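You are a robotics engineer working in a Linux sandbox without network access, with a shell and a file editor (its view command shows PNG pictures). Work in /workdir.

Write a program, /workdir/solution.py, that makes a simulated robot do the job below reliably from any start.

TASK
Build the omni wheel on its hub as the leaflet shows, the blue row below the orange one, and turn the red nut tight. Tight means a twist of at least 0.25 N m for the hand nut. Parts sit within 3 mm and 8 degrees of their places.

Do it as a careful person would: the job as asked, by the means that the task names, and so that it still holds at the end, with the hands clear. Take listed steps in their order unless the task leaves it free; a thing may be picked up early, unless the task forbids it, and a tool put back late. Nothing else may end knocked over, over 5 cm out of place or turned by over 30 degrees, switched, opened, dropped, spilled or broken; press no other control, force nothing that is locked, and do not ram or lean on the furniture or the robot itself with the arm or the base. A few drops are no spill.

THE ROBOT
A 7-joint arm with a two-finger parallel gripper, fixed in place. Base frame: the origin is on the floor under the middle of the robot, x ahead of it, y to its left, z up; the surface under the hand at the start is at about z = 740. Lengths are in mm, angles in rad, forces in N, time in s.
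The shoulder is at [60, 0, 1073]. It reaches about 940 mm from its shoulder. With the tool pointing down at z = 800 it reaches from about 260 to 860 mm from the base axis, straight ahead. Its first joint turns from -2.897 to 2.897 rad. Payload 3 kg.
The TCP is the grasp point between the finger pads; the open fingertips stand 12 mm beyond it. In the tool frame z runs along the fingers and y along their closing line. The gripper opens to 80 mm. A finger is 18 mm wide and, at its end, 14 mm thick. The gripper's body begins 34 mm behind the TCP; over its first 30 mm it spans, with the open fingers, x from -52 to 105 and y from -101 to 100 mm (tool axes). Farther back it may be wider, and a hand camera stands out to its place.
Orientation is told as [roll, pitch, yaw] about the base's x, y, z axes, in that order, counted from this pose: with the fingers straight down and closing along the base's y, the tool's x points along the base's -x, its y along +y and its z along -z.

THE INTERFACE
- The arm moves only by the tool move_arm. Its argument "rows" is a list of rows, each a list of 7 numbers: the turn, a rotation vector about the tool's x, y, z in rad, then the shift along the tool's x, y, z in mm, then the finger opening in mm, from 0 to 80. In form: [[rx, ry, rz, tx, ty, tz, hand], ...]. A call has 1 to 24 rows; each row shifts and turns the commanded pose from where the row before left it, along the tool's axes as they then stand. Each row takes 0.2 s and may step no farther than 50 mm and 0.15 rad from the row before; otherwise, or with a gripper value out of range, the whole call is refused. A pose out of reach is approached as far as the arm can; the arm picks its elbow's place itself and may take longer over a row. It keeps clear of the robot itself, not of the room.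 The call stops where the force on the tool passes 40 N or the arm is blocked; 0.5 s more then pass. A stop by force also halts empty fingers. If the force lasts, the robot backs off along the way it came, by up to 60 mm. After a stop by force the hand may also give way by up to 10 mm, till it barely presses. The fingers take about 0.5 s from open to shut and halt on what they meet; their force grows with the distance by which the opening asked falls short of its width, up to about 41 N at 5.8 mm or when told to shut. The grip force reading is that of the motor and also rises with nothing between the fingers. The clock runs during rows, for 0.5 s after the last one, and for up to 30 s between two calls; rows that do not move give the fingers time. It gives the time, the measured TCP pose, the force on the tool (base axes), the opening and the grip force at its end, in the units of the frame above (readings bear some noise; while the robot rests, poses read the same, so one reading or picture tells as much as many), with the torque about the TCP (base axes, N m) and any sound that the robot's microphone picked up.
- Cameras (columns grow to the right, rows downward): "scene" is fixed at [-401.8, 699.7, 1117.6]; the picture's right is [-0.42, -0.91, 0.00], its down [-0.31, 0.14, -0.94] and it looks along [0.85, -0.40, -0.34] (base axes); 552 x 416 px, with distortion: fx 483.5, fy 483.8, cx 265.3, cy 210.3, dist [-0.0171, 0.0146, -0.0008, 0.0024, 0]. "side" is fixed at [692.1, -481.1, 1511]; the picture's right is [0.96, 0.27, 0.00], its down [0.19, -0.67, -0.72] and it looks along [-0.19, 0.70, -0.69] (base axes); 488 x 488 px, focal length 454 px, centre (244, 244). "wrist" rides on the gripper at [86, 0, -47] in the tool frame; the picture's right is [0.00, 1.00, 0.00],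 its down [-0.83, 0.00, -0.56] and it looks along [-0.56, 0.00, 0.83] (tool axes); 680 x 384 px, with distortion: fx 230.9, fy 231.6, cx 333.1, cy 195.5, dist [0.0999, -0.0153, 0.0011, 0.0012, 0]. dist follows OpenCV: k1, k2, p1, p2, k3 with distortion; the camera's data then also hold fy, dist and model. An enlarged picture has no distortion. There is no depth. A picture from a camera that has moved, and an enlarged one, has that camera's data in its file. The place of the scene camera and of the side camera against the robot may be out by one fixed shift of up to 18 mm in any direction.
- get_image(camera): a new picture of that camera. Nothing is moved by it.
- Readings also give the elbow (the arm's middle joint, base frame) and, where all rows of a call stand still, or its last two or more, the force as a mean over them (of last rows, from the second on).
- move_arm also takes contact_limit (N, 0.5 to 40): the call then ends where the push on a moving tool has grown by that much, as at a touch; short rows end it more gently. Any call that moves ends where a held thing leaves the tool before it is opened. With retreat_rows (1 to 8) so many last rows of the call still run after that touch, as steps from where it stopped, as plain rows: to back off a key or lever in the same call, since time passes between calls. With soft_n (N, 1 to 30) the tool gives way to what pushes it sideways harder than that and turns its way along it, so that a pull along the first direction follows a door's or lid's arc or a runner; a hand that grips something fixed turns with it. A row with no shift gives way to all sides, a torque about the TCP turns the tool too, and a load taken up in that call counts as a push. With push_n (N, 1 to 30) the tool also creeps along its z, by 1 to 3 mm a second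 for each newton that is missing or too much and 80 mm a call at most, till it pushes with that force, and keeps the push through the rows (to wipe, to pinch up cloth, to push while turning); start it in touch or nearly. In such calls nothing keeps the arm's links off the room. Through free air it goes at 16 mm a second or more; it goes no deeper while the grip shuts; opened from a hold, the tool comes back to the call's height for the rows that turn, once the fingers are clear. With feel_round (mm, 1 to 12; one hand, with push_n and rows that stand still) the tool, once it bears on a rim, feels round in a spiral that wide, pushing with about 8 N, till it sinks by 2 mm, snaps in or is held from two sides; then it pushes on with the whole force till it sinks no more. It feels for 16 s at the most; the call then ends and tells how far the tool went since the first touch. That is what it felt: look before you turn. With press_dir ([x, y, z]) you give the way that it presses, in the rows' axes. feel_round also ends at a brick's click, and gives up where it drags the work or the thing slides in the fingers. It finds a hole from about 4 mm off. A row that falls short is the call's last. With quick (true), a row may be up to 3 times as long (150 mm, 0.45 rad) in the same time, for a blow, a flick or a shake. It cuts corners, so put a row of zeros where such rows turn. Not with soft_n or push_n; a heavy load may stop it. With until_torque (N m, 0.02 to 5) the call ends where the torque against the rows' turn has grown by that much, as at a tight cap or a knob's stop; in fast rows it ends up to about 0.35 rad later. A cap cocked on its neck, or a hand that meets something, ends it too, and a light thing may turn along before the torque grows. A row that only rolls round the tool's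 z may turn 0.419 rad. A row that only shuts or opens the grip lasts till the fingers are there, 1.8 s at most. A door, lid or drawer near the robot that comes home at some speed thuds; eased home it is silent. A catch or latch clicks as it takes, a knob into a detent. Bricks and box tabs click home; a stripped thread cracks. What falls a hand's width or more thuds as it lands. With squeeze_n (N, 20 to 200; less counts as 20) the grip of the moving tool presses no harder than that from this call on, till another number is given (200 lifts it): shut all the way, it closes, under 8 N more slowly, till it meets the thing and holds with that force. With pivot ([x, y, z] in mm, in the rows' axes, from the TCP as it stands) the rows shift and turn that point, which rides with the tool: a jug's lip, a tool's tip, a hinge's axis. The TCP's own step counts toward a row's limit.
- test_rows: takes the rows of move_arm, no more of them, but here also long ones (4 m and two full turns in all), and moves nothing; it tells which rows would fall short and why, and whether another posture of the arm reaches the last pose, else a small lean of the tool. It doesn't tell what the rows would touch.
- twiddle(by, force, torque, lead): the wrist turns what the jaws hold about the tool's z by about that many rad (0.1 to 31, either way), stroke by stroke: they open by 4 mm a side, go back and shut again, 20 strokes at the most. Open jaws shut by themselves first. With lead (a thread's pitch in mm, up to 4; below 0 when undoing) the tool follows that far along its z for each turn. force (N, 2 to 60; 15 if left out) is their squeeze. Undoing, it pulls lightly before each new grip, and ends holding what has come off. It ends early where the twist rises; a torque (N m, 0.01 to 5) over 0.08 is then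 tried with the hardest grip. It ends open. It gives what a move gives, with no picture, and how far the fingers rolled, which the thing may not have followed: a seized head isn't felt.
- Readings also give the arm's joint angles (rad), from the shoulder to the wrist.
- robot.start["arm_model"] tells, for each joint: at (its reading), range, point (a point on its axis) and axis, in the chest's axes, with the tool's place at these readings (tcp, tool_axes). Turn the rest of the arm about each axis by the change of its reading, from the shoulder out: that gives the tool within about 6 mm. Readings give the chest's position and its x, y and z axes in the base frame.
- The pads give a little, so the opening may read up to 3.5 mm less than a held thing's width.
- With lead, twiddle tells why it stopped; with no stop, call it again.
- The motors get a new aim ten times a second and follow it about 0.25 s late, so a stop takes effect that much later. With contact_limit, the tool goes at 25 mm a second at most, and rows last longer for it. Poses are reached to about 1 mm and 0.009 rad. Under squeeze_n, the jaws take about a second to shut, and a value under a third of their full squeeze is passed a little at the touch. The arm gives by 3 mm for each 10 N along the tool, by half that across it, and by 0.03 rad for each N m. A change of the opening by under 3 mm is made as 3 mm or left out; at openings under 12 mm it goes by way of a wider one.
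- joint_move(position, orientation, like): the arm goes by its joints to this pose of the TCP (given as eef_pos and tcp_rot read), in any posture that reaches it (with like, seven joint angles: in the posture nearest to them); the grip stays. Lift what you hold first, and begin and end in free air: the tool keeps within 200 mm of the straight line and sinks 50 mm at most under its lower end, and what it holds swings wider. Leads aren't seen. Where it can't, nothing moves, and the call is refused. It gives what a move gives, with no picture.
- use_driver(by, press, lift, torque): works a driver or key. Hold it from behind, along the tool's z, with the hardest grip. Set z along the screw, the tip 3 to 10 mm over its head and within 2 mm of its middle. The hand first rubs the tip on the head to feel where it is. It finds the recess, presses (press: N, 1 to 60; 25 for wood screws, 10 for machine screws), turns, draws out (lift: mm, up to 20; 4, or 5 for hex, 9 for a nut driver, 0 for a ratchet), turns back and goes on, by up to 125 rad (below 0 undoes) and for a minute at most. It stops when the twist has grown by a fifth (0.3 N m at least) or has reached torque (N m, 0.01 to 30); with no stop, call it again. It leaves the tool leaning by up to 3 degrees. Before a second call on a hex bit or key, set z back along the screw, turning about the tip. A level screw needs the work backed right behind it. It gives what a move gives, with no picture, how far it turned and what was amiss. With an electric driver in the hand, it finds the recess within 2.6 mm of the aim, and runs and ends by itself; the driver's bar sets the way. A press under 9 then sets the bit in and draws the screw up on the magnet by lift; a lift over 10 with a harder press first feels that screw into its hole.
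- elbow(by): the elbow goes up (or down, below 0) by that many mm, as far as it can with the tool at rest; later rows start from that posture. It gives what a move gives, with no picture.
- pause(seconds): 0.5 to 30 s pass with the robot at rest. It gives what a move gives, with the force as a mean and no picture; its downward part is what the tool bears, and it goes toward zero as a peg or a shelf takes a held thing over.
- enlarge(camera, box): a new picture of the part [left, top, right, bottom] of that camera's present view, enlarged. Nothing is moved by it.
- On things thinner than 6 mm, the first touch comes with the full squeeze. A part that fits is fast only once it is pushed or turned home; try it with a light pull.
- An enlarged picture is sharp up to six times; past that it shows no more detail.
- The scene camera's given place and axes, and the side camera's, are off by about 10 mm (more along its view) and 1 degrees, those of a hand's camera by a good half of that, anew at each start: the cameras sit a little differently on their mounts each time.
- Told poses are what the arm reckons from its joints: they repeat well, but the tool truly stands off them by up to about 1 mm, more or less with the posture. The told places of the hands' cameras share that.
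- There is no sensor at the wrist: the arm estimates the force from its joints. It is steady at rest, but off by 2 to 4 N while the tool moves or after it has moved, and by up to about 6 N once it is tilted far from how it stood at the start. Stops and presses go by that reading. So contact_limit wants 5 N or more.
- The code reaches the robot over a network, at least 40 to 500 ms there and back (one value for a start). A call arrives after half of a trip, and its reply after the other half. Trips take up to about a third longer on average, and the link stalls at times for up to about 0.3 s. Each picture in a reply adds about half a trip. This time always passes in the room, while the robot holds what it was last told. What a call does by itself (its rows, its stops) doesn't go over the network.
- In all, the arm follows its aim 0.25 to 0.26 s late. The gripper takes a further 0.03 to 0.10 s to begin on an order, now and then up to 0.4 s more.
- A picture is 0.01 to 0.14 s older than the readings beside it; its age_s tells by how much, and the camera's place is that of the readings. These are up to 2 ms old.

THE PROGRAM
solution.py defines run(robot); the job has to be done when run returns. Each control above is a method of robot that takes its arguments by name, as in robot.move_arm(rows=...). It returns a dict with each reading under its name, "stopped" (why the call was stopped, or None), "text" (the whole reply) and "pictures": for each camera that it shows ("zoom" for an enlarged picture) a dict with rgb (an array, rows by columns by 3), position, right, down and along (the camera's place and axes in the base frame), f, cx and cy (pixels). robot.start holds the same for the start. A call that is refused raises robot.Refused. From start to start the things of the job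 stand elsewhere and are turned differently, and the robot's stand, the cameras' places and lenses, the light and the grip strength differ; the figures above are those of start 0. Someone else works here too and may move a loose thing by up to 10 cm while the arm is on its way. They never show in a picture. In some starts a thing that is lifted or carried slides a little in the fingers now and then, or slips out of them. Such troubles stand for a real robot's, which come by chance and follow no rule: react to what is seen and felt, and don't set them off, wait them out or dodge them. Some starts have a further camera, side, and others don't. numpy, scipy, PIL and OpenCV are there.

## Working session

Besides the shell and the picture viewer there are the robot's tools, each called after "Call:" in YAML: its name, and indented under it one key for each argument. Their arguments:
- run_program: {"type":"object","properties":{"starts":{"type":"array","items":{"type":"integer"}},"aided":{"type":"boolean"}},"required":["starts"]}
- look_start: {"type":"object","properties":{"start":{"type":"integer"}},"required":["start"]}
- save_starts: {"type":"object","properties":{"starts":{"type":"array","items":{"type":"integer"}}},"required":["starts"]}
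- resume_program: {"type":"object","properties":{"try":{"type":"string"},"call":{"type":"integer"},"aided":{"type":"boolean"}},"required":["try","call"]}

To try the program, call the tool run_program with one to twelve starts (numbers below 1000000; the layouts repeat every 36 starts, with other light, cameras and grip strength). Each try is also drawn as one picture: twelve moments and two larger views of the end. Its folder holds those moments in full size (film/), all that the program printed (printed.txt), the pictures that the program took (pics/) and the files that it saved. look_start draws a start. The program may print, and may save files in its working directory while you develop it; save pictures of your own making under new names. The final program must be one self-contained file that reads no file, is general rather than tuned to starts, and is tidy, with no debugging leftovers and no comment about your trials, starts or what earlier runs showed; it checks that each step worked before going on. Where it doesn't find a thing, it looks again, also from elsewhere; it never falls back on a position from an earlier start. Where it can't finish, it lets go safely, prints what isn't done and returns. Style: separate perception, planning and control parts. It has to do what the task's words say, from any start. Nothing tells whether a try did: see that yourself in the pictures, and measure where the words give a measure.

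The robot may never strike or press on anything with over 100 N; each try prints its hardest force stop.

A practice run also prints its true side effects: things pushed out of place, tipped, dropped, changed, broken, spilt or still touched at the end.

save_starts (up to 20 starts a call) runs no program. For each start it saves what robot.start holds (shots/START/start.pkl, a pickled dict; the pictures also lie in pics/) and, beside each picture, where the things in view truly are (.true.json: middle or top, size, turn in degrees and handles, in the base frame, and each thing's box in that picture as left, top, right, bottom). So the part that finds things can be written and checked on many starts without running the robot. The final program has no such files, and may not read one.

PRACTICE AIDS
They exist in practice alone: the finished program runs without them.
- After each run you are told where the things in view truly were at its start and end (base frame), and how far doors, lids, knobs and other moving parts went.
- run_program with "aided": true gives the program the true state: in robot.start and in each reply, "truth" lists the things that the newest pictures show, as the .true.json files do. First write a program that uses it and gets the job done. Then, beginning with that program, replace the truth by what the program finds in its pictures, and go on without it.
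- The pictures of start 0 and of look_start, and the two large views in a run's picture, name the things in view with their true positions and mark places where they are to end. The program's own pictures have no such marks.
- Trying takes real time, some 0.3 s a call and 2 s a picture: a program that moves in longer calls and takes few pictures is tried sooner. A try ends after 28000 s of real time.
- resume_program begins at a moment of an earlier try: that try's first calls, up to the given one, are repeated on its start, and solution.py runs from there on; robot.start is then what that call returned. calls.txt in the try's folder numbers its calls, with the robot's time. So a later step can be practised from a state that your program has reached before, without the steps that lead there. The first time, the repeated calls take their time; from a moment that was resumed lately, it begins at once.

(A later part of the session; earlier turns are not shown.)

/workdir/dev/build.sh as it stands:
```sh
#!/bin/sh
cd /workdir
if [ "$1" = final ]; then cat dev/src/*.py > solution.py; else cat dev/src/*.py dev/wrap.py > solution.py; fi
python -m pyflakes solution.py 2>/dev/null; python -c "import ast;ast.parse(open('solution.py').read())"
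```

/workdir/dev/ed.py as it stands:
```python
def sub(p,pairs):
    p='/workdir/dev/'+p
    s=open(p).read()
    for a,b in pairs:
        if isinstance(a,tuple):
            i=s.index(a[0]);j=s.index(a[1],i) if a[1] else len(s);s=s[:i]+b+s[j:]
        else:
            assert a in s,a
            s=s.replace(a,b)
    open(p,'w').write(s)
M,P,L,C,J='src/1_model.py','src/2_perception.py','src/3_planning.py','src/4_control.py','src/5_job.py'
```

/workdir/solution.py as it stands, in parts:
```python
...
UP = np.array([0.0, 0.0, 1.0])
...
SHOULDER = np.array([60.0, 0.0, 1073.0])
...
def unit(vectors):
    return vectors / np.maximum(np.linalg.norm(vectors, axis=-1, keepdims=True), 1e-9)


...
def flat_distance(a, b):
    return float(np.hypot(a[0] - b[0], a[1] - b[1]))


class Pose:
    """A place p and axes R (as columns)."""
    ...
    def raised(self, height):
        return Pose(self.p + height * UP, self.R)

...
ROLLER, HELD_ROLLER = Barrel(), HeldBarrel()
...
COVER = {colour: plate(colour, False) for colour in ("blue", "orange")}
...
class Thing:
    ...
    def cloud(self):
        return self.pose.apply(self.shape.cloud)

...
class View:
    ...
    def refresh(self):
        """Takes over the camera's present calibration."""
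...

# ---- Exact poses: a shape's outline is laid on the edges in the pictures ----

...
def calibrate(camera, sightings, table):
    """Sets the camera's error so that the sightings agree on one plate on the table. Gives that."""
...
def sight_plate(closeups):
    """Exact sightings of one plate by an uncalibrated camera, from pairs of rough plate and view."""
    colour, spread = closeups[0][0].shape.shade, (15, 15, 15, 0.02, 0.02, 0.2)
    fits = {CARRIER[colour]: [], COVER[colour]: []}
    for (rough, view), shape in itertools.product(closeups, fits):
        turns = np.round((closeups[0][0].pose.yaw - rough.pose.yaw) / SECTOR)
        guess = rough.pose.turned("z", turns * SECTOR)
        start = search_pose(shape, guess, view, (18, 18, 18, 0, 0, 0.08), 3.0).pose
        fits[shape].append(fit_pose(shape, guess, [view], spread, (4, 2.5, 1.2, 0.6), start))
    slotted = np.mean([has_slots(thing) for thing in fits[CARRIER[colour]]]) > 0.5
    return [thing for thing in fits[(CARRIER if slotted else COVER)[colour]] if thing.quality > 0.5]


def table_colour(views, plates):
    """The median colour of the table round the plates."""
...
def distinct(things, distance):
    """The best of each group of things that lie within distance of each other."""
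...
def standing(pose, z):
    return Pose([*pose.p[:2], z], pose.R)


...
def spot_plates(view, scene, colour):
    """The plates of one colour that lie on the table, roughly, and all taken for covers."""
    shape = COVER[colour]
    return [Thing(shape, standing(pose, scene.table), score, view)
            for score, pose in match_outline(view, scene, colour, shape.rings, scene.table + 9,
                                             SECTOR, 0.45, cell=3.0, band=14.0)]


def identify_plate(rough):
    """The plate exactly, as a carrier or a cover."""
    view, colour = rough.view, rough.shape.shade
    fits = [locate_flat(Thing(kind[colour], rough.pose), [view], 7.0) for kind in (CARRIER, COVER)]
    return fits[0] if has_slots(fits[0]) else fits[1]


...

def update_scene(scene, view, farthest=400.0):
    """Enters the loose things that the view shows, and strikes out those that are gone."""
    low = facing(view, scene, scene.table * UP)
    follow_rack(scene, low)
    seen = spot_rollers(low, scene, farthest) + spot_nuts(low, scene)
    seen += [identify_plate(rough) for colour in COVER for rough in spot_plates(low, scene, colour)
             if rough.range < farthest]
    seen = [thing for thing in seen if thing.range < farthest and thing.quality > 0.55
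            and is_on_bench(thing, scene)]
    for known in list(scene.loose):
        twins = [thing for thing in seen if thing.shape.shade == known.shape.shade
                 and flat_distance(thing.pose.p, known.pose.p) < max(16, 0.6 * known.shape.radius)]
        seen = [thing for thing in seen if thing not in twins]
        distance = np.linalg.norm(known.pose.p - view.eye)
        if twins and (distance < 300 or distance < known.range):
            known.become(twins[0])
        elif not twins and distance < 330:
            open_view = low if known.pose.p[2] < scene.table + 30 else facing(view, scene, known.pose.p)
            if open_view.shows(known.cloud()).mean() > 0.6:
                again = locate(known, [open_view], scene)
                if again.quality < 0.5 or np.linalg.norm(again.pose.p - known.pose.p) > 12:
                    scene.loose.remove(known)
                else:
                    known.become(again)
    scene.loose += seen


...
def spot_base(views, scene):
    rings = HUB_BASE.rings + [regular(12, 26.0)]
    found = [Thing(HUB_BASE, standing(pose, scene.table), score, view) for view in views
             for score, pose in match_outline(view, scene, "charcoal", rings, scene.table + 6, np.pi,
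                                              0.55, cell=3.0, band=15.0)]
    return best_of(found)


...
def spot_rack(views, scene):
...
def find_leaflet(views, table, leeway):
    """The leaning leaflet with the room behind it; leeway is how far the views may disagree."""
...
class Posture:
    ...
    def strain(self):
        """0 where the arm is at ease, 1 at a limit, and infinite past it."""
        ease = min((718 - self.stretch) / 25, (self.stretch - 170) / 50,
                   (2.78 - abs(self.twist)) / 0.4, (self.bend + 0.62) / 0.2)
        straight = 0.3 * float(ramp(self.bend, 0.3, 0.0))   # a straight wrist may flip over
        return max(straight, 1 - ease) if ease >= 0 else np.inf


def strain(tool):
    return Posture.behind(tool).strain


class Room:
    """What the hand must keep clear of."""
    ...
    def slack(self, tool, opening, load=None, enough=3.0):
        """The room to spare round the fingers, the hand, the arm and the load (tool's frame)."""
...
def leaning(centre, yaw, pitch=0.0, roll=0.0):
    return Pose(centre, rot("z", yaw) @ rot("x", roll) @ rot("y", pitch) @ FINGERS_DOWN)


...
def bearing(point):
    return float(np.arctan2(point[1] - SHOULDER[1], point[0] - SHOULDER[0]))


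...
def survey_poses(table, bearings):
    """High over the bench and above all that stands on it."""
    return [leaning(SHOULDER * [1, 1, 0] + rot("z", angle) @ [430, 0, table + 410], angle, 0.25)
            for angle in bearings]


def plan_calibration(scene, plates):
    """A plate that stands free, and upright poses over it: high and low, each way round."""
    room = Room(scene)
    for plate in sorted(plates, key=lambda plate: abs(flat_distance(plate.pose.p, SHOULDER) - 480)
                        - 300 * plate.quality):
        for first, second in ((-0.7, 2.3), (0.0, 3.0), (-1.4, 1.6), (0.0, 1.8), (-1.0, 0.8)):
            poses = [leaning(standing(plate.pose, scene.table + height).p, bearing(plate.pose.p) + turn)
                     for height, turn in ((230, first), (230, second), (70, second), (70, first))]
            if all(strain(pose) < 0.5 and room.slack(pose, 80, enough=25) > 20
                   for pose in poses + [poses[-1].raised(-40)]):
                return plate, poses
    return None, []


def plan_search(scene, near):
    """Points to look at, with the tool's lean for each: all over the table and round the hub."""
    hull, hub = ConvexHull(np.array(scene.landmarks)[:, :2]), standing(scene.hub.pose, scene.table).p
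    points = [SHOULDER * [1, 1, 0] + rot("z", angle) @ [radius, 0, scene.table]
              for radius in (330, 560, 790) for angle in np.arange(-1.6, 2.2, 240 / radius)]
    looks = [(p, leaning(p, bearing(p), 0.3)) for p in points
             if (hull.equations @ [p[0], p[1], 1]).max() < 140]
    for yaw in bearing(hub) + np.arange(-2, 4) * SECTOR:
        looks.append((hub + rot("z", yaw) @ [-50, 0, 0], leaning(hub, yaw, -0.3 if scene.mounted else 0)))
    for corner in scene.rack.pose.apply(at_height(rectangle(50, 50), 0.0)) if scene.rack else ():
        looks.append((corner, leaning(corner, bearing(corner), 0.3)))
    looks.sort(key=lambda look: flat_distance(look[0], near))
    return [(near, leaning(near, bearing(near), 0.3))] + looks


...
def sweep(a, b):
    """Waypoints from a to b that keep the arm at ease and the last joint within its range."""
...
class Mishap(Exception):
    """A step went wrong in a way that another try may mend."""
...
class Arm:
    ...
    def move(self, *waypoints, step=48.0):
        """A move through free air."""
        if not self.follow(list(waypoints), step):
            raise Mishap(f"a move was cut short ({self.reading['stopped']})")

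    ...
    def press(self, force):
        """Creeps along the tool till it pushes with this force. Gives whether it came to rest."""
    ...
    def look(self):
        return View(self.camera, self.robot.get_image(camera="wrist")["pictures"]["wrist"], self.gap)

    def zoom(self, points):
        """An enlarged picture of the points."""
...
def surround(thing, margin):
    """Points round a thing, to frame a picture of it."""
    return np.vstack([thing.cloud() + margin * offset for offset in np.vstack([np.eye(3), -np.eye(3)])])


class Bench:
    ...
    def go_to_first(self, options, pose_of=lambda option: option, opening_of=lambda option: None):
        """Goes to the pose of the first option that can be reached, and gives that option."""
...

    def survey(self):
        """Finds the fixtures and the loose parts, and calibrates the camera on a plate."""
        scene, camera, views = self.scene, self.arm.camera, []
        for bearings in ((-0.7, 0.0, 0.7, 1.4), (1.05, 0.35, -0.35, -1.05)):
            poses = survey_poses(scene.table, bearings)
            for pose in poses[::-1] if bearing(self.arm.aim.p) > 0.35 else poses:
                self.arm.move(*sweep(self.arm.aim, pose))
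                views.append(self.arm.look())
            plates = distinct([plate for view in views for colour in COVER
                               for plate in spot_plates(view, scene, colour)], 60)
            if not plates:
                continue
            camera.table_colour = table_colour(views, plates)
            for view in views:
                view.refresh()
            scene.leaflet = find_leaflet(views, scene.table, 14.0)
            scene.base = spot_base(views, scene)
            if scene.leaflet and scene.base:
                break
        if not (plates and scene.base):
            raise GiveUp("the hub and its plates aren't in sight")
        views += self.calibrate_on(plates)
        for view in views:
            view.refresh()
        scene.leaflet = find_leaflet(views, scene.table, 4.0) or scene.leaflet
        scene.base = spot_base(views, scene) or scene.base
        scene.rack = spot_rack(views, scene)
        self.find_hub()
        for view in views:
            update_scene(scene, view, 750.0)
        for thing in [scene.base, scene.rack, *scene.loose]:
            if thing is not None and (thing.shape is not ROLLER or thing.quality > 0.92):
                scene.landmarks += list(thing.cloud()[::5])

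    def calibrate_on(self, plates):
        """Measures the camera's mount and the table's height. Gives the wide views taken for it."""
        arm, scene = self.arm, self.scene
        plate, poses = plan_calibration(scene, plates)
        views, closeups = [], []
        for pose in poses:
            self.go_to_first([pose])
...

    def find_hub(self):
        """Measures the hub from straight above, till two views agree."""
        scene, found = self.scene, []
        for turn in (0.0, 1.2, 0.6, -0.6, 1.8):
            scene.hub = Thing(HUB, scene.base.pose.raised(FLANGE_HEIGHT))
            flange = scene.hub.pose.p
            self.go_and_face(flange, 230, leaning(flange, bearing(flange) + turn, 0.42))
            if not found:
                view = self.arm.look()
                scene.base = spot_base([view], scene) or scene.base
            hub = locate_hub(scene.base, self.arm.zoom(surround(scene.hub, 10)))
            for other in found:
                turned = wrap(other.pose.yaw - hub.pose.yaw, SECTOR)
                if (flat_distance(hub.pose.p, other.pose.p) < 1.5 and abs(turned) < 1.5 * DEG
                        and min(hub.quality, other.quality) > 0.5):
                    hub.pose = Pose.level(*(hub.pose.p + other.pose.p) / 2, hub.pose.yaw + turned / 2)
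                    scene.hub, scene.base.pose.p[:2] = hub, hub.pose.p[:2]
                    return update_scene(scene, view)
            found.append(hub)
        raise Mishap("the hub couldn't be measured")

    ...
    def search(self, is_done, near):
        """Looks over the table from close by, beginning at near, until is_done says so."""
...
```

View /workdir/dev/m.png

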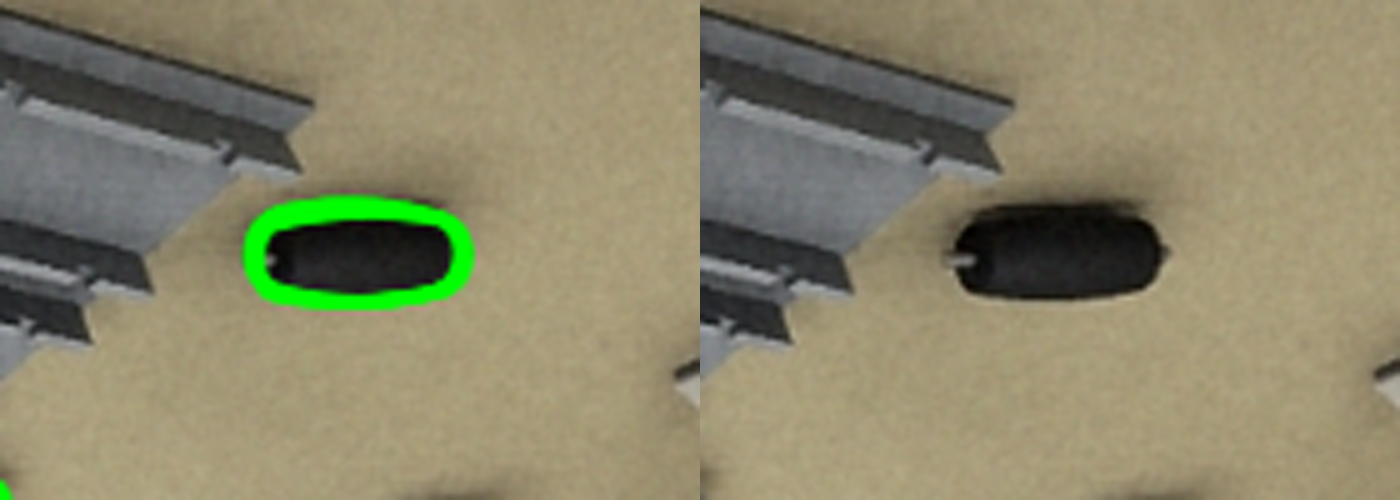

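```bash
cd /workdir; cat > dev/e50.py <<'E'
import sys; sys.path.insert(0,'/workdir/dev')
from ed import *
sub(P,[("    scene.loose += seen\n",
'''    for thing in sorted(seen, key=lambda thing: 0.02 * thing.pose.p[2] - thing.quality):
        if not any(lines_up(thing, other) for other in scene.loose):
            scene.loose.append(thing)
'''),
("def update_scene(", '''def lines_up(sighting, thing):
    """Whether the sighting may be of the thing, for one view tells little of depth."""
    off, sight = thing.pose.p - sighting.pose.p, unit(sighting.pose.p - sighting.view.eye)
    return (sighting.shape is thing.shape and np.linalg.norm(off) < 45
            and np.linalg.norm(np.cross(off, sight)) < 8)


def update_scene('''),
("(18, 18, 18, 0, 0, 0.08), 3.0)","(18, 18, 24, 0, 0, 0.08), 3.0)"),
])
sub(L,[(("def plan_calibration(","def plan_search("),
'''def plan_calibration(scene, plates, high, low):
    """A plate that stands free, and upright poses over it: at two heights, each way round."""
    def preference(plate):
        return abs(flat_distance(plate.pose.p, SHOULDER) - 480) - 300 * plate.quality

    room, turns = Room(scene), ((-0.7, 2.3), (0.0, 3.0), (-1.4, 1.6), (0.0, 1.8), (-1.0, 0.8))
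    for plate, (first, second) in itertools.product(sorted(plates, key=preference), turns):
        spot = standing(plate.pose, scene.table).p
        poses = [leaning(spot + height * UP, bearing(spot) + turn)
                 for height, turn in ((high, first), (high, second), (low, second), (low, first))]
        if all(strain(pose) < 0.5 and room.slack(pose, 80, enough=25) > 20
               for pose in poses + [poses[-1].raised(-40)]):
            return plate, poses
    return None, []


''')])
sub(J,[(("    def survey(self):","    def find_hub("),
'''    def survey(self):
        """Finds the fixtures and the loose parts, and calibrates the camera on the way."""
        scene, views = self.scene, self.overlook()
        plates = plates_in(views, scene)
        plate, sightings, more = self.calibrate_on(plates, 230, 70)
        scene.table = self.feel_table(plate)
        calibrate(self.arm.camera, sightings, scene.table)
        views = refreshed(views + more)
        scene.leaflet = find_leaflet(views, scene.table, 4.0) or scene.leaflet
        scene.base = spot_base(views, scene) or scene.base
        scene.rack = spot_rack(views, scene)
        self.find_hub()
        for view in views:
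            update_scene(scene, view, 750.0)
        for thing in [scene.base, scene.rack, *scene.loose]:
            if thing is not None and (thing.shape is not ROLLER or thing.quality > 0.92):
                scene.landmarks += list(thing.cloud()[::5])

    def overlook(self):
        """Finds the leaflet and the hub's base from over all that stands there. Gives the views."""
        arm, scene, views = self.arm, self.scene, []
        arm.camera.error, scene.leaflet = Pose(), None
        for bearings in ((-0.7, 0.0, 0.7, 1.4), (1.05, 0.35, -0.35, -1.05)):
            poses = survey_poses(scene.table, bearings)
            for pose in poses[::-1] if bearing(arm.aim.p) > 0.35 else poses:
                arm.move(*sweep(arm.aim, pose))
                views.append(arm.look())
            plates = plates_in(views, scene)
            if plates:
                arm.camera.table_colour = table_colour(views, plates)
                self.calibrate_on(plates, 420, 340)
                scene.leaflet = find_leaflet(refreshed(views), scene.table, 7.0)
                scene.base = spot_base(views, scene)
            if scene.leaflet and scene.base:
                break
        if scene.base is None:
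            raise Mishap("the hub and its plates aren't in sight")
        return views

    def calibrate_on(self, plates, high, low):
        """Measures the camera's mount on a plate. Gives that, its sightings and the wide views."""
        arm, scene = self.arm, self.scene
        plate, poses = plan_calibration(scene, plates, high, low)
        views, closeups = [], []
        for pose in poses:
            self.go_to_first([pose])
            if pose.p[2] > scene.table + 200:
                views.append(arm.look())
                plate = min(spot_plates(views[-1], scene, plate.shape.shade) or [plate],
                            key=lambda rough, near=plate: flat_distance(rough.pose.p, near.pose.p))
            closeups.append((plate, arm.zoom(surround(plate, 20))))
        sightings = sight_plate(closeups) if closeups else []
        if len(sightings) < 4:
            raise Mishap("the camera couldn't be calibrated")
        plate = calibrate(arm.camera, sightings, scene.table)
        if max(np.linalg.norm(thing.pose.p - plate.pose.p) for thing in sightings) > 3:
            raise Mishap("the plate moved while the camera was calibrated on it")
        return plate, sightings, views

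    def feel_table(self, plate):
        """The table's height, by a touch on the plate that lies on it."""
        arm, reach = self.arm, plate.shape.height + 12
        arm.opening = 28.0
        arm.move(Pose(plate.pose.p + (reach + 14) * UP, arm.aim.R))
        felt = arm.press(8.0)
        table = arm.pose.p[2] - reach
        arm.move(arm.aim.raised(40))
        if not felt or abs(table - self.scene.table) > 6:
            raise Mishap("the plate wasn't felt where it was seen")
        return table

''')])
sub(P,[("def identify_plate(",'''def plates_in(views, scene):
    return distinct([plate for view in views for colour in COVER
                     for plate in spot_plates(view, scene, colour)], 60)


def identify_plate('''),
("# ---- Exact poses:",'''def refreshed(views):
    for view in views:
        view.refresh()
    return views


# ---- Exact poses:''')])
E
python dev/e50.py; cat > dev/xstock.py <<'E'

def _stocktest(a):
    b, sc = a.bench, a.scene
    b.search(a.has_all_parts, standing(sc.hub.pose, sc.table).p)
_old_steps = _steps
_steps = lambda a: _old_steps(a)[:1] + [("stock", lambda: _stocktest(a)), ("end", lambda: None)]
E
sh dev/build.sh; cat dev/xstock.py >> solution.py
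```

```text
(no output)
```

Call:
run_program:
  starts: [83,119,104,107,110,113,124,127,130,133,136,141]

```text
start 83: the program ran to its end; ended at 117 s after 63 calls; force stops 0; side effects: none; picture: runs/024_start83/film.png
truly, at the start (base frame, mm): slotted carrier middle [504.0, -16.0, 747.0], turned 96.0 degrees; wheel roller middle [884.0, -330.0, 751.0], turned 90.0 degrees; wheel roller middle [432.0, -353.0, 751.0], turned 108.0 degrees; wheel roller middle [738.0, -216.0, 751.0], turned 22.0 degrees; wheel roller middle [717.0, -30.0, 751.0], turned -110.0 degrees; wheel roller middle [559.0, -522.0, 751.0], turned 20.0 degrees; wheel roller middle [717.0, -363.0, 751.0], turned -165.0 degrees; plain cover middle [528.0, 388.0, 744.0], turned -23.0 degrees; slotted carrier middle [712.0, 183.0, 747.0], turned -92.0 degrees; wheel roller middle [626.0, -117.0, 752.0], turned -111.0 degrees; wheel roller middle [506.0, -217.0, 755.0], turned 47.0 degrees; wheel roller middle [708.0, -442.0, 751.0], turned -115.0 degrees; wheel roller middle [636.0, -458.0, 751.0], turned -137.0 degrees; wheel roller middle [745.0, -98.0, 751.0], turned 18.0 degrees; wheel roller middle [437.0, -240.0, 751.0], turned -1.0 degrees; plain cover middle [746.0, 396.0, 744.0], turned 149.0 degrees
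truly, at the end (base frame, mm): slotted carrier middle [504.0, -16.0, 747.0], turned 96.0 degrees; wheel roller middle [884.0, -330.0, 751.0], turned 90.0 degrees; wheel roller middle [432.0, -353.0, 751.0], turned 108.0 degrees; wheel roller middle [738.0, -216.0, 751.0], turned 22.0 degrees; wheel roller middle [717.0, -30.0, 751.0], turned -110.0 degrees; wheel roller middle [559.0, -522.0, 751.0], turned 20.0 degrees; wheel roller middle [717.0, -363.0, 751.0], turned -165.0 degrees; plain cover middle [528.0, 388.0, 744.0], turned -23.0 degrees; slotted carrier middle [712.0, 183.0, 747.0], turned -92.0 degrees; wheel roller middle [626.0, -117.0, 752.0], turned -111.0 degrees; wheel roller middle [506.0, -217.0, 755.0], turned 47.0 degrees; wheel roller middle [708.0, -442.0, 751.0], turned -115.0 degrees; wheel roller middle [636.0, -458.0, 751.0], turned -137.0 degrees; wheel roller middle [745.0, -98.0, 751.0], turned 18.0 degrees; wheel roller middle [437.0, -240.0, 751.0], turned -1.0 degrees; plain cover middle [746.0, 396.0, 744.0], turned 149.0 degrees
[63 116s] The wheel is built and its nut is tight.

start 119: the program ran to its end; ended at 143 s after 101 calls; force stops 0; side effects: none; picture: runs/024_start119/film.png
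truly, at the start (base frame, mm): slotted carrier middle [504.0, -16.0, 747.0], turned 96.0 degrees; wheel roller middle [885.0, -329.0, 751.0], turned 90.0 degrees; wheel roller middle [432.0, -353.0, 751.0], turned 108.0 degrees; wheel roller middle [738.0, -216.0, 751.0], turned 22.0 degrees; wheel roller middle [717.0, -30.0, 751.0], turned -110.0 degrees; wheel roller middle [559.0, -522.0, 751.0], turned 20.0 degrees; wheel roller middle [717.0, -363.0, 751.0], turned -165.0 degrees; plain cover middle [528.0, 388.0, 744.0], turned -23.0 degrees; slotted carrier middle [712.0, 184.0, 747.0], turned -92.0 degrees; wheel roller middle [626.0, -117.0, 752.0], turned -111.0 degrees; wheel roller middle [506.0, -216.0, 755.0], turned 47.0 degrees; wheel roller middle [708.0, -442.0, 751.0], turned -115.0 degrees; wheel roller middle [636.0, -458.0, 751.0], turned -137.0 degrees; wheel roller middle [745.0, -98.0, 751.0], turned 18.0 degrees; wheel roller middle [437.0, -239.0, 751.0], turned -1.0 degrees; plain cover middle [746.0, 397.0, 744.0], turned 149.0 degrees
truly, at the end (base frame, mm): slotted carrier middle [504.0, -16.0, 747.0], turned 96.0 degrees; wheel roller middle [885.0, -329.0, 751.0], turned 90.0 degrees; wheel roller middle [432.0, -353.0, 751.0], turned 108.0 degrees; wheel roller middle [738.0, -216.0, 751.0], turned 22.0 degrees; wheel roller middle [717.0, -30.0, 751.0], turned -110.0 degrees; wheel roller middle [559.0, -522.0, 751.0], turned 20.0 degrees; wheel roller middle [717.0, -363.0, 751.0], turned -165.0 degrees; plain cover middle [528.0, 388.0, 744.0], turned -23.0 degrees; slotted carrier middle [712.0, 184.0, 747.0], turned -92.0 degrees; wheel roller middle [626.0, -117.0, 752.0], turned -111.0 degrees; wheel roller middle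 [506.0, -216.0, 755.0], turned 47.0 degrees; wheel roller middle [708.0, -442.0, 751.0], turned -115.0 degrees; wheel roller middle [636.0, -458.0, 751.0], turned -137.0 degrees; wheel roller middle [745.0, -98.0, 751.0], turned 18.0 degrees; wheel roller middle [437.0, -239.0, 751.0], turned -1.0 degrees; plain cover middle [746.0, 397.0, 744.0], turned 149.0 degrees
[101 143s] The wheel is built and its nut is tight.

start 104: the program ran to its end; ended at 118 s after 68 calls; force stops 0; side effects: none; picture: runs/024_start104/film.png
truly, at the start (base frame, mm): slotted carrier middle [291.0, 365.0, 747.0], turned -50.0 degrees; wheel roller middle [443.0, 98.0, 751.0], turned -36.0 degrees; wheel roller middle [849.0, 205.0, 751.0], turned 113.0 degrees; wheel roller middle [860.0, 56.0, 751.0], turned 61.0 degrees; wheel roller middle [566.0, 350.0, 751.0], turned 112.0 degrees; wheel roller middle [689.0, -66.0, 751.0], turned -104.0 degrees; wheel roller middle [556.0, 209.0, 751.0], turned -101.0 degrees; plain cover middle [152.0, 520.0, 744.0], turned -108.0 degrees; slotted carrier middle [462.0, 456.0, 747.0], turned -58.0 degrees; wheel roller middle [648.0, 351.0, 751.0], turned 50.0 degrees; wheel roller middle [471.0, 158.0, 751.0], turned 62.0 degrees; wheel roller middle [504.0, 9.0, 751.0], turned -48.0 degrees; wheel roller middle [388.0, 258.0, 751.0], turned -54.0 degrees; wheel roller middle [865.0, -46.0, 751.0], turned 65.0 degrees; wheel roller middle [743.0, 264.0, 751.0], turned 43.0 degrees; plain cover middle [403.0, 749.0, 744.0], turned 63.0 degrees
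truly, at the end (base frame, mm): slotted carrier middle [291.0, 365.0, 747.0], turned -50.0 degrees; wheel roller middle [443.0, 98.0, 751.0], turned -36.0 degrees; wheel roller middle [849.0, 205.0, 751.0], turned 113.0 degrees; wheel roller middle [860.0, 56.0, 751.0], turned 61.0 degrees; wheel roller middle [566.0, 350.0, 751.0], turned 112.0 degrees; wheel roller middle [689.0, -66.0, 751.0], turned -104.0 degrees; wheel roller middle [556.0, 209.0, 751.0], turned -101.0 degrees; plain cover middle [152.0, 520.0, 744.0], turned -108.0 degrees; slotted carrier middle [462.0, 456.0, 747.0], turned -58.0 degrees; wheel roller middle [648.0, 351.0, 751.0], turned 50.0 degrees; wheel roller middle [471.0, 158.0, 751.0], turned 62.0 degrees; wheel roller middle [504.0, 9.0, 751.0], turned -48.0 degrees; wheel roller middle [388.0, 258.0, 751.0], turned -54.0 degrees; wheel roller middle [865.0, -46.0, 751.0], turned 65.0 degrees; wheel roller middle [743.0, 264.0, 751.0], turned 43.0 degrees; plain cover middle [403.0, 749.0, 744.0], turned 63.0 degrees
[68 117s] The wheel is built and its nut is tight.

start 107: the program ran to its end; ended at 116 s after 62 calls; force stops 0; side effects: none; picture: runs/024_start107/film.png
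truly, at the start (base frame, mm): slotted carrier middle [169.0, 403.0, 747.0], turned -47.0 degrees; wheel roller middle [293.0, 325.0, 751.0], turned 60.0 degrees; wheel roller middle [374.0, 163.0, 751.0], turned -119.0 degrees; wheel roller middle [605.0, 329.0, 751.0], turned 31.0 degrees; wheel roller middle [414.0, 83.0, 751.0], turned -75.0 degrees; wheel roller middle [327.0, 268.0, 751.0], turned -17.0 degrees; wheel roller middle [709.0, -62.0, 751.0], turned 153.0 degrees; plain cover middle [28.0, 534.0, 744.0], turned 147.0 degrees; slotted carrier middle [294.0, 547.0, 747.0], turned -43.0 degrees; wheel roller middle [240.0, 278.0, 751.0], turned -26.0 degrees; wheel roller middle [413.0, 498.0, 751.0], turned 14.0 degrees; wheel roller middle [688.0, 84.0, 751.0], turned -110.0 degrees; wheel roller middle [399.0, 240.0, 751.0], turned -101.0 degrees; wheel roller middle [707.0, 214.0, 751.0], turned -56.0 degrees; wheel roller middle [627.0, -11.0, 751.0], turned 115.0 degrees; plain cover middle [155.0, 721.0, 744.0], turned 4.0 degrees
truly, at the end (base frame, mm): slotted carrier middle [169.0, 403.0, 747.0], turned -47.0 degrees; wheel roller middle [293.0, 325.0, 751.0], turned 60.0 degrees; wheel roller middle [374.0, 163.0, 751.0], turned -119.0 degrees; wheel roller middle [605.0, 329.0, 751.0], turned 31.0 degrees; wheel roller middle [414.0, 83.0, 751.0], turned -75.0 degrees; wheel roller middle [327.0, 268.0, 751.0], turned -17.0 degrees; wheel roller middle [709.0, -62.0, 751.0], turned 153.0 degrees; plain cover middle [28.0, 534.0, 744.0], turned 147.0 degrees; slotted carrier middle [294.0, 547.0, 747.0], turned -43.0 degrees; wheel roller middle [240.0, 278.0, 751.0], turned -26.0 degrees; wheel roller middle [413.0, 498.0, 751.0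], turned 14.0 degrees; wheel roller middle [688.0, 84.0, 751.0], turned -110.0 degrees; wheel roller middle [399.0, 240.0, 751.0], turned -101.0 degrees; wheel roller middle [707.0, 214.0, 751.0], turned -56.0 degrees; wheel roller middle [627.0, -11.0, 751.0], turned 115.0 degrees; plain cover middle [155.0, 721.0, 744.0], turned 4.0 degrees
[62 115s] The wheel is built and its nut is tight.

start 110: the program ran to its end; ended at 133 s after 90 calls; force stops 0; side effects: none; picture: runs/024_start110/film.png
truly, at the start (base frame, mm): slotted carrier middle [215.0, 469.0, 747.0], turned -114.0 degrees; wheel roller middle [361.0, 284.0, 751.0], turned -165.0 degrees; wheel roller middle [529.0, 512.0, 751.0], turned 152.0 degrees; wheel roller middle [609.0, 71.0, 751.0], turned -169.0 degrees; wheel roller middle [498.0, 145.0, 751.0], turned 154.0 degrees; wheel roller middle [776.0, 82.0, 751.0], turned -180.0 degrees; wheel roller middle [533.0, 214.0, 755.0], turned 55.0 degrees; plain cover middle [34.0, 678.0, 744.0], turned -24.0 degrees; slotted carrier middle [351.0, 617.0, 747.0], turned -41.0 degrees; wheel roller middle [399.0, 379.0, 751.0], turned 149.0 degrees; wheel roller middle [695.0, 271.0, 755.0], turned 63.0 degrees; wheel roller middle [467.0, 231.0, 753.0], turned -131.0 degrees; wheel roller middle [784.0, 325.0, 751.0], turned 136.0 degrees; wheel roller middle [569.0, 118.0, 751.0], turned -102.0 degrees; wheel roller middle [410.0, 201.0, 751.0], turned 159.0 degrees; plain cover middle [199.0, 820.0, 744.0], turned -144.0 degrees
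truly, at the end (base frame, mm): slotted carrier middle [215.0, 470.0, 747.0], turned -114.0 degrees; wheel roller middle [361.0, 284.0, 751.0], turned -165.0 degrees; wheel roller middle [529.0, 512.0, 751.0], turned 152.0 degrees; wheel roller middle [609.0, 71.0, 751.0], turned -169.0 degrees; wheel roller middle [498.0, 145.0, 751.0], turned 154.0 degrees; wheel roller middle [776.0, 82.0, 751.0], turned -180.0 degrees; wheel roller middle [533.0, 214.0, 755.0], turned 55.0 degrees; plain cover middle [34.0, 678.0, 744.0], turned -24.0 degrees; slotted carrier middle [351.0, 617.0, 747.0], turned -41.0 degrees; wheel roller middle [399.0, 379.0, 751.0], turned 149.0 degrees; wheel roller middle [695.0, 271.0, 755.0], turned 63.0 degrees; wheel roller middle [467.0, 231.0, 753.0], turned -131.0 degrees; wheel roller middle [784.0, 325.0, 751.0], turned 136.0 degrees; wheel roller middle [569.0, 118.0, 751.0], turned -102.0 degrees; wheel roller middle [410.0, 201.0, 751.0], turned 159.0 degrees; plain cover middle [199.0, 820.0, 744.0], turned -144.0 degrees
[90 133s] The wheel is built and its nut is tight.

start 113: the program ran to its end; ended at 96 s after 63 calls; force stops 0; side effects: none; picture: runs/024_start113/film.png
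truly, at the start (base frame, mm): slotted carrier middle [207.0, 327.0, 747.0], turned -94.0 degrees; wheel roller middle [336.0, 230.0, 751.0], turned 180.0 degrees; wheel roller middle [695.0, -154.0, 751.0], turned -71.0 degrees; wheel roller middle [619.0, 250.0, 751.0], turned 66.0 degrees; wheel roller middle [723.0, -9.0, 751.0], turned -161.0 degrees; wheel roller middle [508.0, -4.0, 751.0], turned 137.0 degrees; wheel roller middle [520.0, 247.0, 751.0], turned 49.0 degrees; plain cover middle [20.0, 468.0, 744.0], turned 30.0 degrees; slotted carrier middle [329.0, 482.0, 747.0], turned -50.0 degrees; wheel roller middle [427.0, 59.0, 751.0], turned -100.0 degrees; wheel roller middle [544.0, 365.0, 751.0], turned -149.0 degrees; wheel roller middle [317.0, 151.0, 751.0], turned -172.0 degrees; wheel roller middle [431.0, 180.0, 751.0], turned -87.0 degrees; wheel roller middle [484.0, 398.0, 751.0], turned 30.0 degrees; wheel roller middle [561.0, 300.0, 751.0], turned -27.0 degrees; plain cover middle [179.0, 649.0, 744.0], turned 140.0 degrees
truly, at the end (base frame, mm): slotted carrier middle [207.0, 327.0, 747.0], turned -94.0 degrees; wheel roller middle [336.0, 230.0, 751.0], turned 180.0 degrees; wheel roller middle [695.0, -154.0, 751.0], turned -71.0 degrees; wheel roller middle [619.0, 250.0, 751.0], turned 66.0 degrees; wheel roller middle [723.0, -9.0, 751.0], turned -161.0 degrees; wheel roller middle [508.0, -4.0, 751.0], turned 137.0 degrees; wheel roller middle [520.0, 247.0, 751.0], turned 49.0 degrees; plain cover middle [20.0, 469.0, 744.0], turned 30.0 degrees; slotted carrier middle [329.0, 482.0, 747.0], turned -50.0 degrees; wheel roller middle [427.0, 59.0, 751.0], turned -100.0 degrees; wheel roller middle [544.0, 365.0, 751.0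], turned -149.0 degrees; wheel roller middle [317.0, 151.0, 751.0], turned -172.0 degrees; wheel roller middle [431.0, 180.0, 751.0], turned -87.0 degrees; wheel roller middle [484.0, 398.0, 751.0], turned 30.0 degrees; wheel roller middle [561.0, 300.0, 751.0], turned -27.0 degrees; plain cover middle [179.0, 649.0, 744.0], turned 140.0 degrees
[63 96s] The wheel is built and its nut is tight.

start 124: the program ran to its end; ended at 89 s after 63 calls; force stops 0; side effects: none; picture: runs/024_start124/film.png
truly, at the start (base frame, mm): slotted carrier middle [339.0, 137.0, 747.0], turned -154.0 degrees; wheel roller middle [492.0, -441.0, 751.0], turned 119.0 degrees; wheel roller middle [536.0, -553.0, 751.0], turned 88.0 degrees; wheel roller middle [336.0, -440.0, 751.0], turned 1.0 degrees; wheel roller middle [668.0, -309.0, 751.0], turned -147.0 degrees; wheel roller middle [287.0, -15.0, 751.0], turned -30.0 degrees; wheel roller middle [403.0, -466.0, 751.0], turned 89.0 degrees; plain cover middle [336.0, 397.0, 744.0], turned 159.0 degrees; slotted carrier middle [553.0, 151.0, 747.0], turned -103.0 degrees; wheel roller middle [302.0, -319.0, 751.0], turned 69.0 degrees; wheel roller middle [305.0, -224.0, 751.0], turned -105.0 degrees; wheel roller middle [358.0, -46.0, 751.0], turned -180.0 degrees; wheel roller middle [425.0, -138.0, 751.0], turned 4.0 degrees; wheel roller middle [351.0, -124.0, 751.0], turned 49.0 degrees; wheel roller middle [605.0, -121.0, 751.0], turned -66.0 degrees; plain cover middle [537.0, 367.0, 744.0], turned -89.0 degrees
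truly, at the end (base frame, mm): slotted carrier middle [339.0, 137.0, 747.0], turned -154.0 degrees; wheel roller middle [492.0, -441.0, 751.0], turned 119.0 degrees; wheel roller middle [536.0, -553.0, 751.0], turned 88.0 degrees; wheel roller middle [336.0, -440.0, 751.0], turned 1.0 degrees; wheel roller middle [668.0, -309.0, 751.0], turned -147.0 degrees; wheel roller middle [287.0, -15.0, 751.0], turned -30.0 degrees; wheel roller middle [403.0, -466.0, 751.0], turned 89.0 degrees; plain cover middle [336.0, 397.0, 744.0], turned 159.0 degrees; slotted carrier middle [553.0, 151.0, 747.0], turned -103.0 degrees; wheel roller middle [302.0, -319.0, 751.0], turned 69.0 degrees; wheel roller middle [305.0, -224.0, 751.0], turned -105.0 degrees; wheel roller middle [358.0, -46.0, 751.0], turned -180.0 degrees; wheel roller middle [425.0, -138.0, 751.0], turned 4.0 degrees; wheel roller middle [351.0, -124.0, 751.0], turned 49.0 degrees; wheel roller middle [605.0, -121.0, 751.0], turned -66.0 degrees; plain cover middle [537.0, 367.0, 744.0], turned -89.0 degrees
[63 89s] The wheel is built and its nut is tight.

start 127: the program ran to its end; ended at 109 s after 59 calls; force stops 0; side effects: none; picture: runs/024_start127/film.png
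truly, at the start (base frame, mm): slotted carrier middle [209.0, 350.0, 747.0], turned 48.0 degrees; wheel roller middle [534.0, 332.0, 751.0], turned 138.0 degrees; wheel roller middle [735.0, -83.0, 751.0], turned -149.0 degrees; wheel roller middle [296.0, 257.0, 751.0], turned 90.0 degrees; wheel roller middle [410.0, 133.0, 751.0], turned 86.0 degrees; wheel roller middle [367.0, 358.0, 751.0], turned 110.0 degrees; wheel roller middle [709.0, 189.0, 751.0], turned -58.0 degrees; plain cover middle [65.0, 521.0, 744.0], turned -105.0 degrees; slotted carrier middle [314.0, 489.0, 747.0], turned -49.0 degrees; wheel roller middle [552.0, 375.0, 751.0], turned 128.0 degrees; wheel roller middle [448.0, 57.0, 751.0], turned -72.0 degrees; wheel roller middle [803.0, 49.0, 751.0], turned 89.0 degrees; wheel roller middle [507.0, -13.0, 751.0], turned 159.0 degrees; wheel roller middle [463.0, 459.0, 751.0], turned 114.0 degrees; wheel roller middle [427.0, 222.0, 751.0], turned 176.0 degrees; plain cover middle [241.0, 717.0, 744.0], turned 0.0 degrees
truly, at the end (base frame, mm): slotted carrier middle [209.0, 350.0, 747.0], turned 48.0 degrees; wheel roller middle [534.0, 332.0, 751.0], turned 138.0 degrees; wheel roller middle [735.0, -83.0, 751.0], turned -149.0 degrees; wheel roller middle [296.0, 257.0, 751.0], turned 90.0 degrees; wheel roller middle [410.0, 133.0, 751.0], turned 86.0 degrees; wheel roller middle [367.0, 358.0, 751.0], turned 110.0 degrees; wheel roller middle [709.0, 189.0, 751.0], turned -58.0 degrees; plain cover middle [65.0, 521.0, 744.0], turned -105.0 degrees; slotted carrier middle [314.0, 489.0, 747.0], turned -49.0 degrees; wheel roller middle [552.0, 375.0, 751.0], turned 128.0 degrees; wheel roller middle [448.0, 57.0, 751.0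], turned -72.0 degrees; wheel roller middle [803.0, 49.0, 751.0], turned 89.0 degrees; wheel roller middle [507.0, -13.0, 751.0], turned 159.0 degrees; wheel roller middle [463.0, 459.0, 751.0], turned 114.0 degrees; wheel roller middle [427.0, 222.0, 751.0], turned 176.0 degrees; plain cover middle [241.0, 717.0, 744.0], turned 0.0 degrees
[59 108s] The wheel is built and its nut is tight.

start 130: the program ran to its end; ended at 97 s after 62 calls; force stops 0; side effects: none; picture: runs/024_start130/film.png
truly, at the start (base frame, mm): slotted carrier middle [193.0, 463.0, 747.0], turned -60.0 degrees; wheel roller middle [406.0, 113.0, 751.0], turned -67.0 degrees; wheel roller middle [513.0, 476.0, 751.0], turned 49.0 degrees; wheel roller middle [426.0, 297.0, 751.0], turned 17.0 degrees; wheel roller middle [535.0, 14.0, 751.0], turned -18.0 degrees; wheel roller middle [331.0, 224.0, 751.0], turned 120.0 degrees; wheel roller middle [674.0, 356.0, 751.0], turned 36.0 degrees; plain cover middle [-4.0, 654.0, 744.0], turned 7.0 degrees; slotted carrier middle [334.0, 599.0, 747.0], turned -37.0 degrees; wheel roller middle [342.0, 310.0, 751.0], turned -156.0 degrees; wheel roller middle [485.0, 81.0, 751.0], turned -164.0 degrees; wheel roller middle [781.0, 163.0, 751.0], turned 177.0 degrees; wheel roller middle [494.0, 383.0, 751.0], turned 67.0 degrees; wheel roller middle [294.0, 350.0, 751.0], turned 15.0 degrees; wheel roller middle [732.0, 199.0, 751.0], turned -152.0 degrees; plain cover middle [201.0, 742.0, 744.0], turned 44.0 degrees
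truly, at the end (base frame, mm): slotted carrier middle [193.0, 463.0, 747.0], turned -60.0 degrees; wheel roller middle [406.0, 113.0, 751.0], turned -67.0 degrees; wheel roller middle [513.0, 476.0, 751.0], turned 49.0 degrees; wheel roller middle [426.0, 297.0, 751.0], turned 17.0 degrees; wheel roller middle [535.0, 14.0, 751.0], turned -18.0 degrees; wheel roller middle [331.0, 224.0, 751.0], turned 120.0 degrees; wheel roller middle [674.0, 356.0, 751.0], turned 36.0 degrees; plain cover middle [-4.0, 654.0, 744.0], turned 7.0 degrees; slotted carrier middle [334.0, 599.0, 747.0], turned -37.0 degrees; wheel roller middle [342.0, 310.0, 751.0], turned -156.0 degrees; wheel roller middle [485.0, 81.0, 751.0], turned -164.0 degrees; wheel roller middle [781.0, 163.0, 751.0], turned 177.0 degrees; wheel roller middle [494.0, 383.0, 751.0], turned 67.0 degrees; wheel roller middle [294.0, 350.0, 751.0], turned 15.0 degrees; wheel roller middle [732.0, 199.0, 751.0], turned -152.0 degrees; plain cover middle [201.0, 742.0, 744.0], turned 44.0 degrees
[62 96s] The wheel is built and its nut is tight.

start 133: the program ran to its end; ended at 149 s after 105 calls; force stops 0; side effects: none; picture: runs/024_start133/film.png
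truly, at the start (base frame, mm): slotted carrier middle [528.0, 138.0, 747.0], turned 158.0 degrees; wheel roller middle [488.0, -392.0, 751.0], turned -52.0 degrees; wheel roller middle [763.0, -488.0, 751.0], turned -31.0 degrees; wheel roller middle [574.0, -311.0, 755.0], turned 8.0 degrees; wheel roller middle [494.0, -169.0, 751.0], turned -151.0 degrees; wheel roller middle [705.0, -163.0, 751.0], turned 20.0 degrees; wheel roller middle [533.0, -229.0, 751.0], turned 18.0 degrees; plain cover middle [544.0, 399.0, 744.0], turned 51.0 degrees; slotted carrier middle [733.0, 146.0, 747.0], turned -86.0 degrees; wheel roller middle [822.0, -169.0, 751.0], turned -94.0 degrees; wheel roller middle [508.0, -32.0, 751.0], turned -11.0 degrees; wheel roller middle [799.0, -24.0, 751.0], turned 72.0 degrees; wheel roller middle [580.0, -24.0, 751.0], turned 179.0 degrees; wheel roller middle [795.0, -299.0, 751.0], turned -45.0 degrees; wheel roller middle [681.0, -97.0, 759.0], turned 176.0 degrees; plain cover middle [816.0, 346.0, 744.0], turned -79.0 degrees
truly, at the end (base frame, mm): slotted carrier middle [576.0, 192.0, 747.0], turned 161.0 degrees; wheel roller middle [488.0, -392.0, 751.0], turned -52.0 degrees; wheel roller middle [763.0, -488.0, 751.0], turned -31.0 degrees; wheel roller middle [574.0, -311.0, 755.0], turned 8.0 degrees; wheel roller middle [494.0, -169.0, 751.0], turned -151.0 degrees; wheel roller middle [705.0, -163.0, 751.0], turned 20.0 degrees; wheel roller middle [533.0, -229.0, 751.0], turned 18.0 degrees; plain cover middle [544.0, 399.0, 744.0], turned 51.0 degrees; slotted carrier middle [733.0, 146.0, 747.0], turned -86.0 degrees; wheel roller middle [822.0, -169.0, 751.0], turned -94.0 degrees; wheel roller middle [508.0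, -32.0, 751.0], turned -11.0 degrees; wheel roller middle [799.0, -24.0, 751.0], turned 72.0 degrees; wheel roller middle [580.0, -24.0, 751.0], turned 179.0 degrees; wheel roller middle [795.0, -299.0, 751.0], turned -45.0 degrees; wheel roller middle [681.0, -97.0, 759.0], turned 176.0 degrees; plain cover middle [816.0, 346.0, 744.0], turned -79.0 degrees
[42 54s] Trying again: the camera couldn't be calibrated.
[105 148s] The wheel is built and its nut is tight.

start 136: the program ran to its end; ended at 95 s after 62 calls; force stops 0; side effects: none; picture: runs/024_start136/film.png
truly, at the start (base frame, mm): slotted carrier middle [152.0, 422.0, 747.0], turned -44.0 degrees; wheel roller middle [653.0, 46.0, 751.0], turned -75.0 degrees; wheel roller middle [343.0, 207.0, 751.0], turned 118.0 degrees; wheel roller middle [479.0, -9.0, 751.0], turned 39.0 degrees; wheel roller middle [503.0, 380.0, 751.0], turned 70.0 degrees; wheel roller middle [251.0, 245.0, 751.0], turned -92.0 degrees; wheel roller middle [421.0, 463.0, 751.0], turned -45.0 degrees; plain cover middle [-39.0, 580.0, 744.0], turned 112.0 degrees; slotted carrier middle [262.0, 646.0, 747.0], turned 48.0 degrees; wheel roller middle [271.0, 369.0, 751.0], turned -70.0 degrees; wheel roller middle [303.0, 421.0, 754.0], turned 140.0 degrees; wheel roller middle [405.0, 335.0, 759.0], turned -150.0 degrees; wheel roller middle [300.0, 290.0, 751.0], turned 145.0 degrees; wheel roller middle [731.0, 244.0, 751.0], turned 132.0 degrees; wheel roller middle [291.0, 155.0, 751.0], turned 58.0 degrees; plain cover middle [112.0, 793.0, 744.0], turned -12.0 degrees
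truly, at the end (base frame, mm): slotted carrier middle [152.0, 422.0, 747.0], turned -44.0 degrees; wheel roller middle [653.0, 46.0, 751.0], turned -75.0 degrees; wheel roller middle [343.0, 207.0, 751.0], turned 118.0 degrees; wheel roller middle [479.0, -9.0, 751.0], turned 39.0 degrees; wheel roller middle [503.0, 380.0, 751.0], turned 70.0 degrees; wheel roller middle [251.0, 245.0, 751.0], turned -92.0 degrees; wheel roller middle [421.0, 463.0, 751.0], turned -45.0 degrees; plain cover middle [-39.0, 580.0, 744.0], turned 112.0 degrees; slotted carrier middle [262.0, 646.0, 747.0], turned 48.0 degrees; wheel roller middle [271.0, 369.0, 751.0], turned -70.0 degrees; wheel roller middle [303.0, 421.0, 754.0], turned 140.0 degrees; wheel roller middle [405.0, 335.0, 759.0], turned -150.0 degrees; wheel roller middle [300.0, 290.0, 751.0], turned 145.0 degrees; wheel roller middle [731.0, 244.0, 751.0], turned 132.0 degrees; wheel roller middle [291.0, 155.0, 751.0], turned 58.0 degrees; plain cover middle [112.0, 793.0, 744.0], turned -12.0 degrees
[62 95s] The wheel is built and its nut is tight.

start 141: the program ran to its end; ended at 107 s after 63 calls; force stops 0; side effects: none; picture: runs/024_start141/film.png
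truly, at the start (base frame, mm): slotted carrier middle [211.0, 373.0, 747.0], turned 63.0 degrees; wheel roller middle [751.0, 149.0, 751.0], turned -55.0 degrees; wheel roller middle [514.0, 52.0, 751.0], turned -4.0 degrees; wheel roller middle [358.0, 290.0, 751.0], turned -130.0 degrees; wheel roller middle [504.0, 470.0, 751.0], turned 57.0 degrees; wheel roller middle [671.0, 117.0, 751.0], turned 132.0 degrees; wheel roller middle [789.0, 277.0, 751.0], turned 142.0 degrees; plain cover middle [50.0, 553.0, 744.0], turned 2.0 degrees; slotted carrier middle [293.0, 587.0, 747.0], turned -46.0 degrees; wheel roller middle [637.0, 375.0, 751.0], turned -137.0 degrees; wheel roller middle [572.0, 407.0, 751.0], turned -68.0 degrees; wheel roller middle [748.0, 366.0, 751.0], turned -83.0 degrees; wheel roller middle [723.0, 51.0, 751.0], turned -160.0 degrees; wheel roller middle [720.0, 316.0, 751.0], turned 123.0 degrees; wheel roller middle [367.0, 164.0, 751.0], turned 20.0 degrees; plain cover middle [163.0, 786.0, 744.0], turned 48.0 degrees
truly, at the end (base frame, mm): slotted carrier middle [211.0, 373.0, 747.0], turned 63.0 degrees; wheel roller middle [751.0, 149.0, 751.0], turned -55.0 degrees; wheel roller middle [514.0, 52.0, 751.0], turned -4.0 degrees; wheel roller middle [358.0, 290.0, 751.0], turned -130.0 degrees; wheel roller middle [504.0, 470.0, 751.0], turned 57.0 degrees; wheel roller middle [671.0, 117.0, 751.0], turned 132.0 degrees; wheel roller middle [789.0, 277.0, 751.0], turned 142.0 degrees; plain cover middle [50.0, 553.0, 744.0], turned 2.0 degrees; slotted carrier middle [293.0, 587.0, 747.0], turned -46.0 degrees; wheel roller middle [637.0, 375.0, 751.0], turned -137.0 degrees; wheel roller middle [572.0, 407.0, 751.0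], turned -68.0 degrees; wheel roller middle [748.0, 366.0, 751.0], turned -83.0 degrees; wheel roller middle [723.0, 51.0, 751.0], turned -160.0 degrees; wheel roller middle [720.0, 316.0, 751.0], turned 123.0 degrees; wheel roller middle [367.0, 164.0, 751.0], turned 20.0 degrees; plain cover middle [163.0, 786.0, 744.0], turned 48.0 degrees
[63 107s] The wheel is built and its nut is tight.
```

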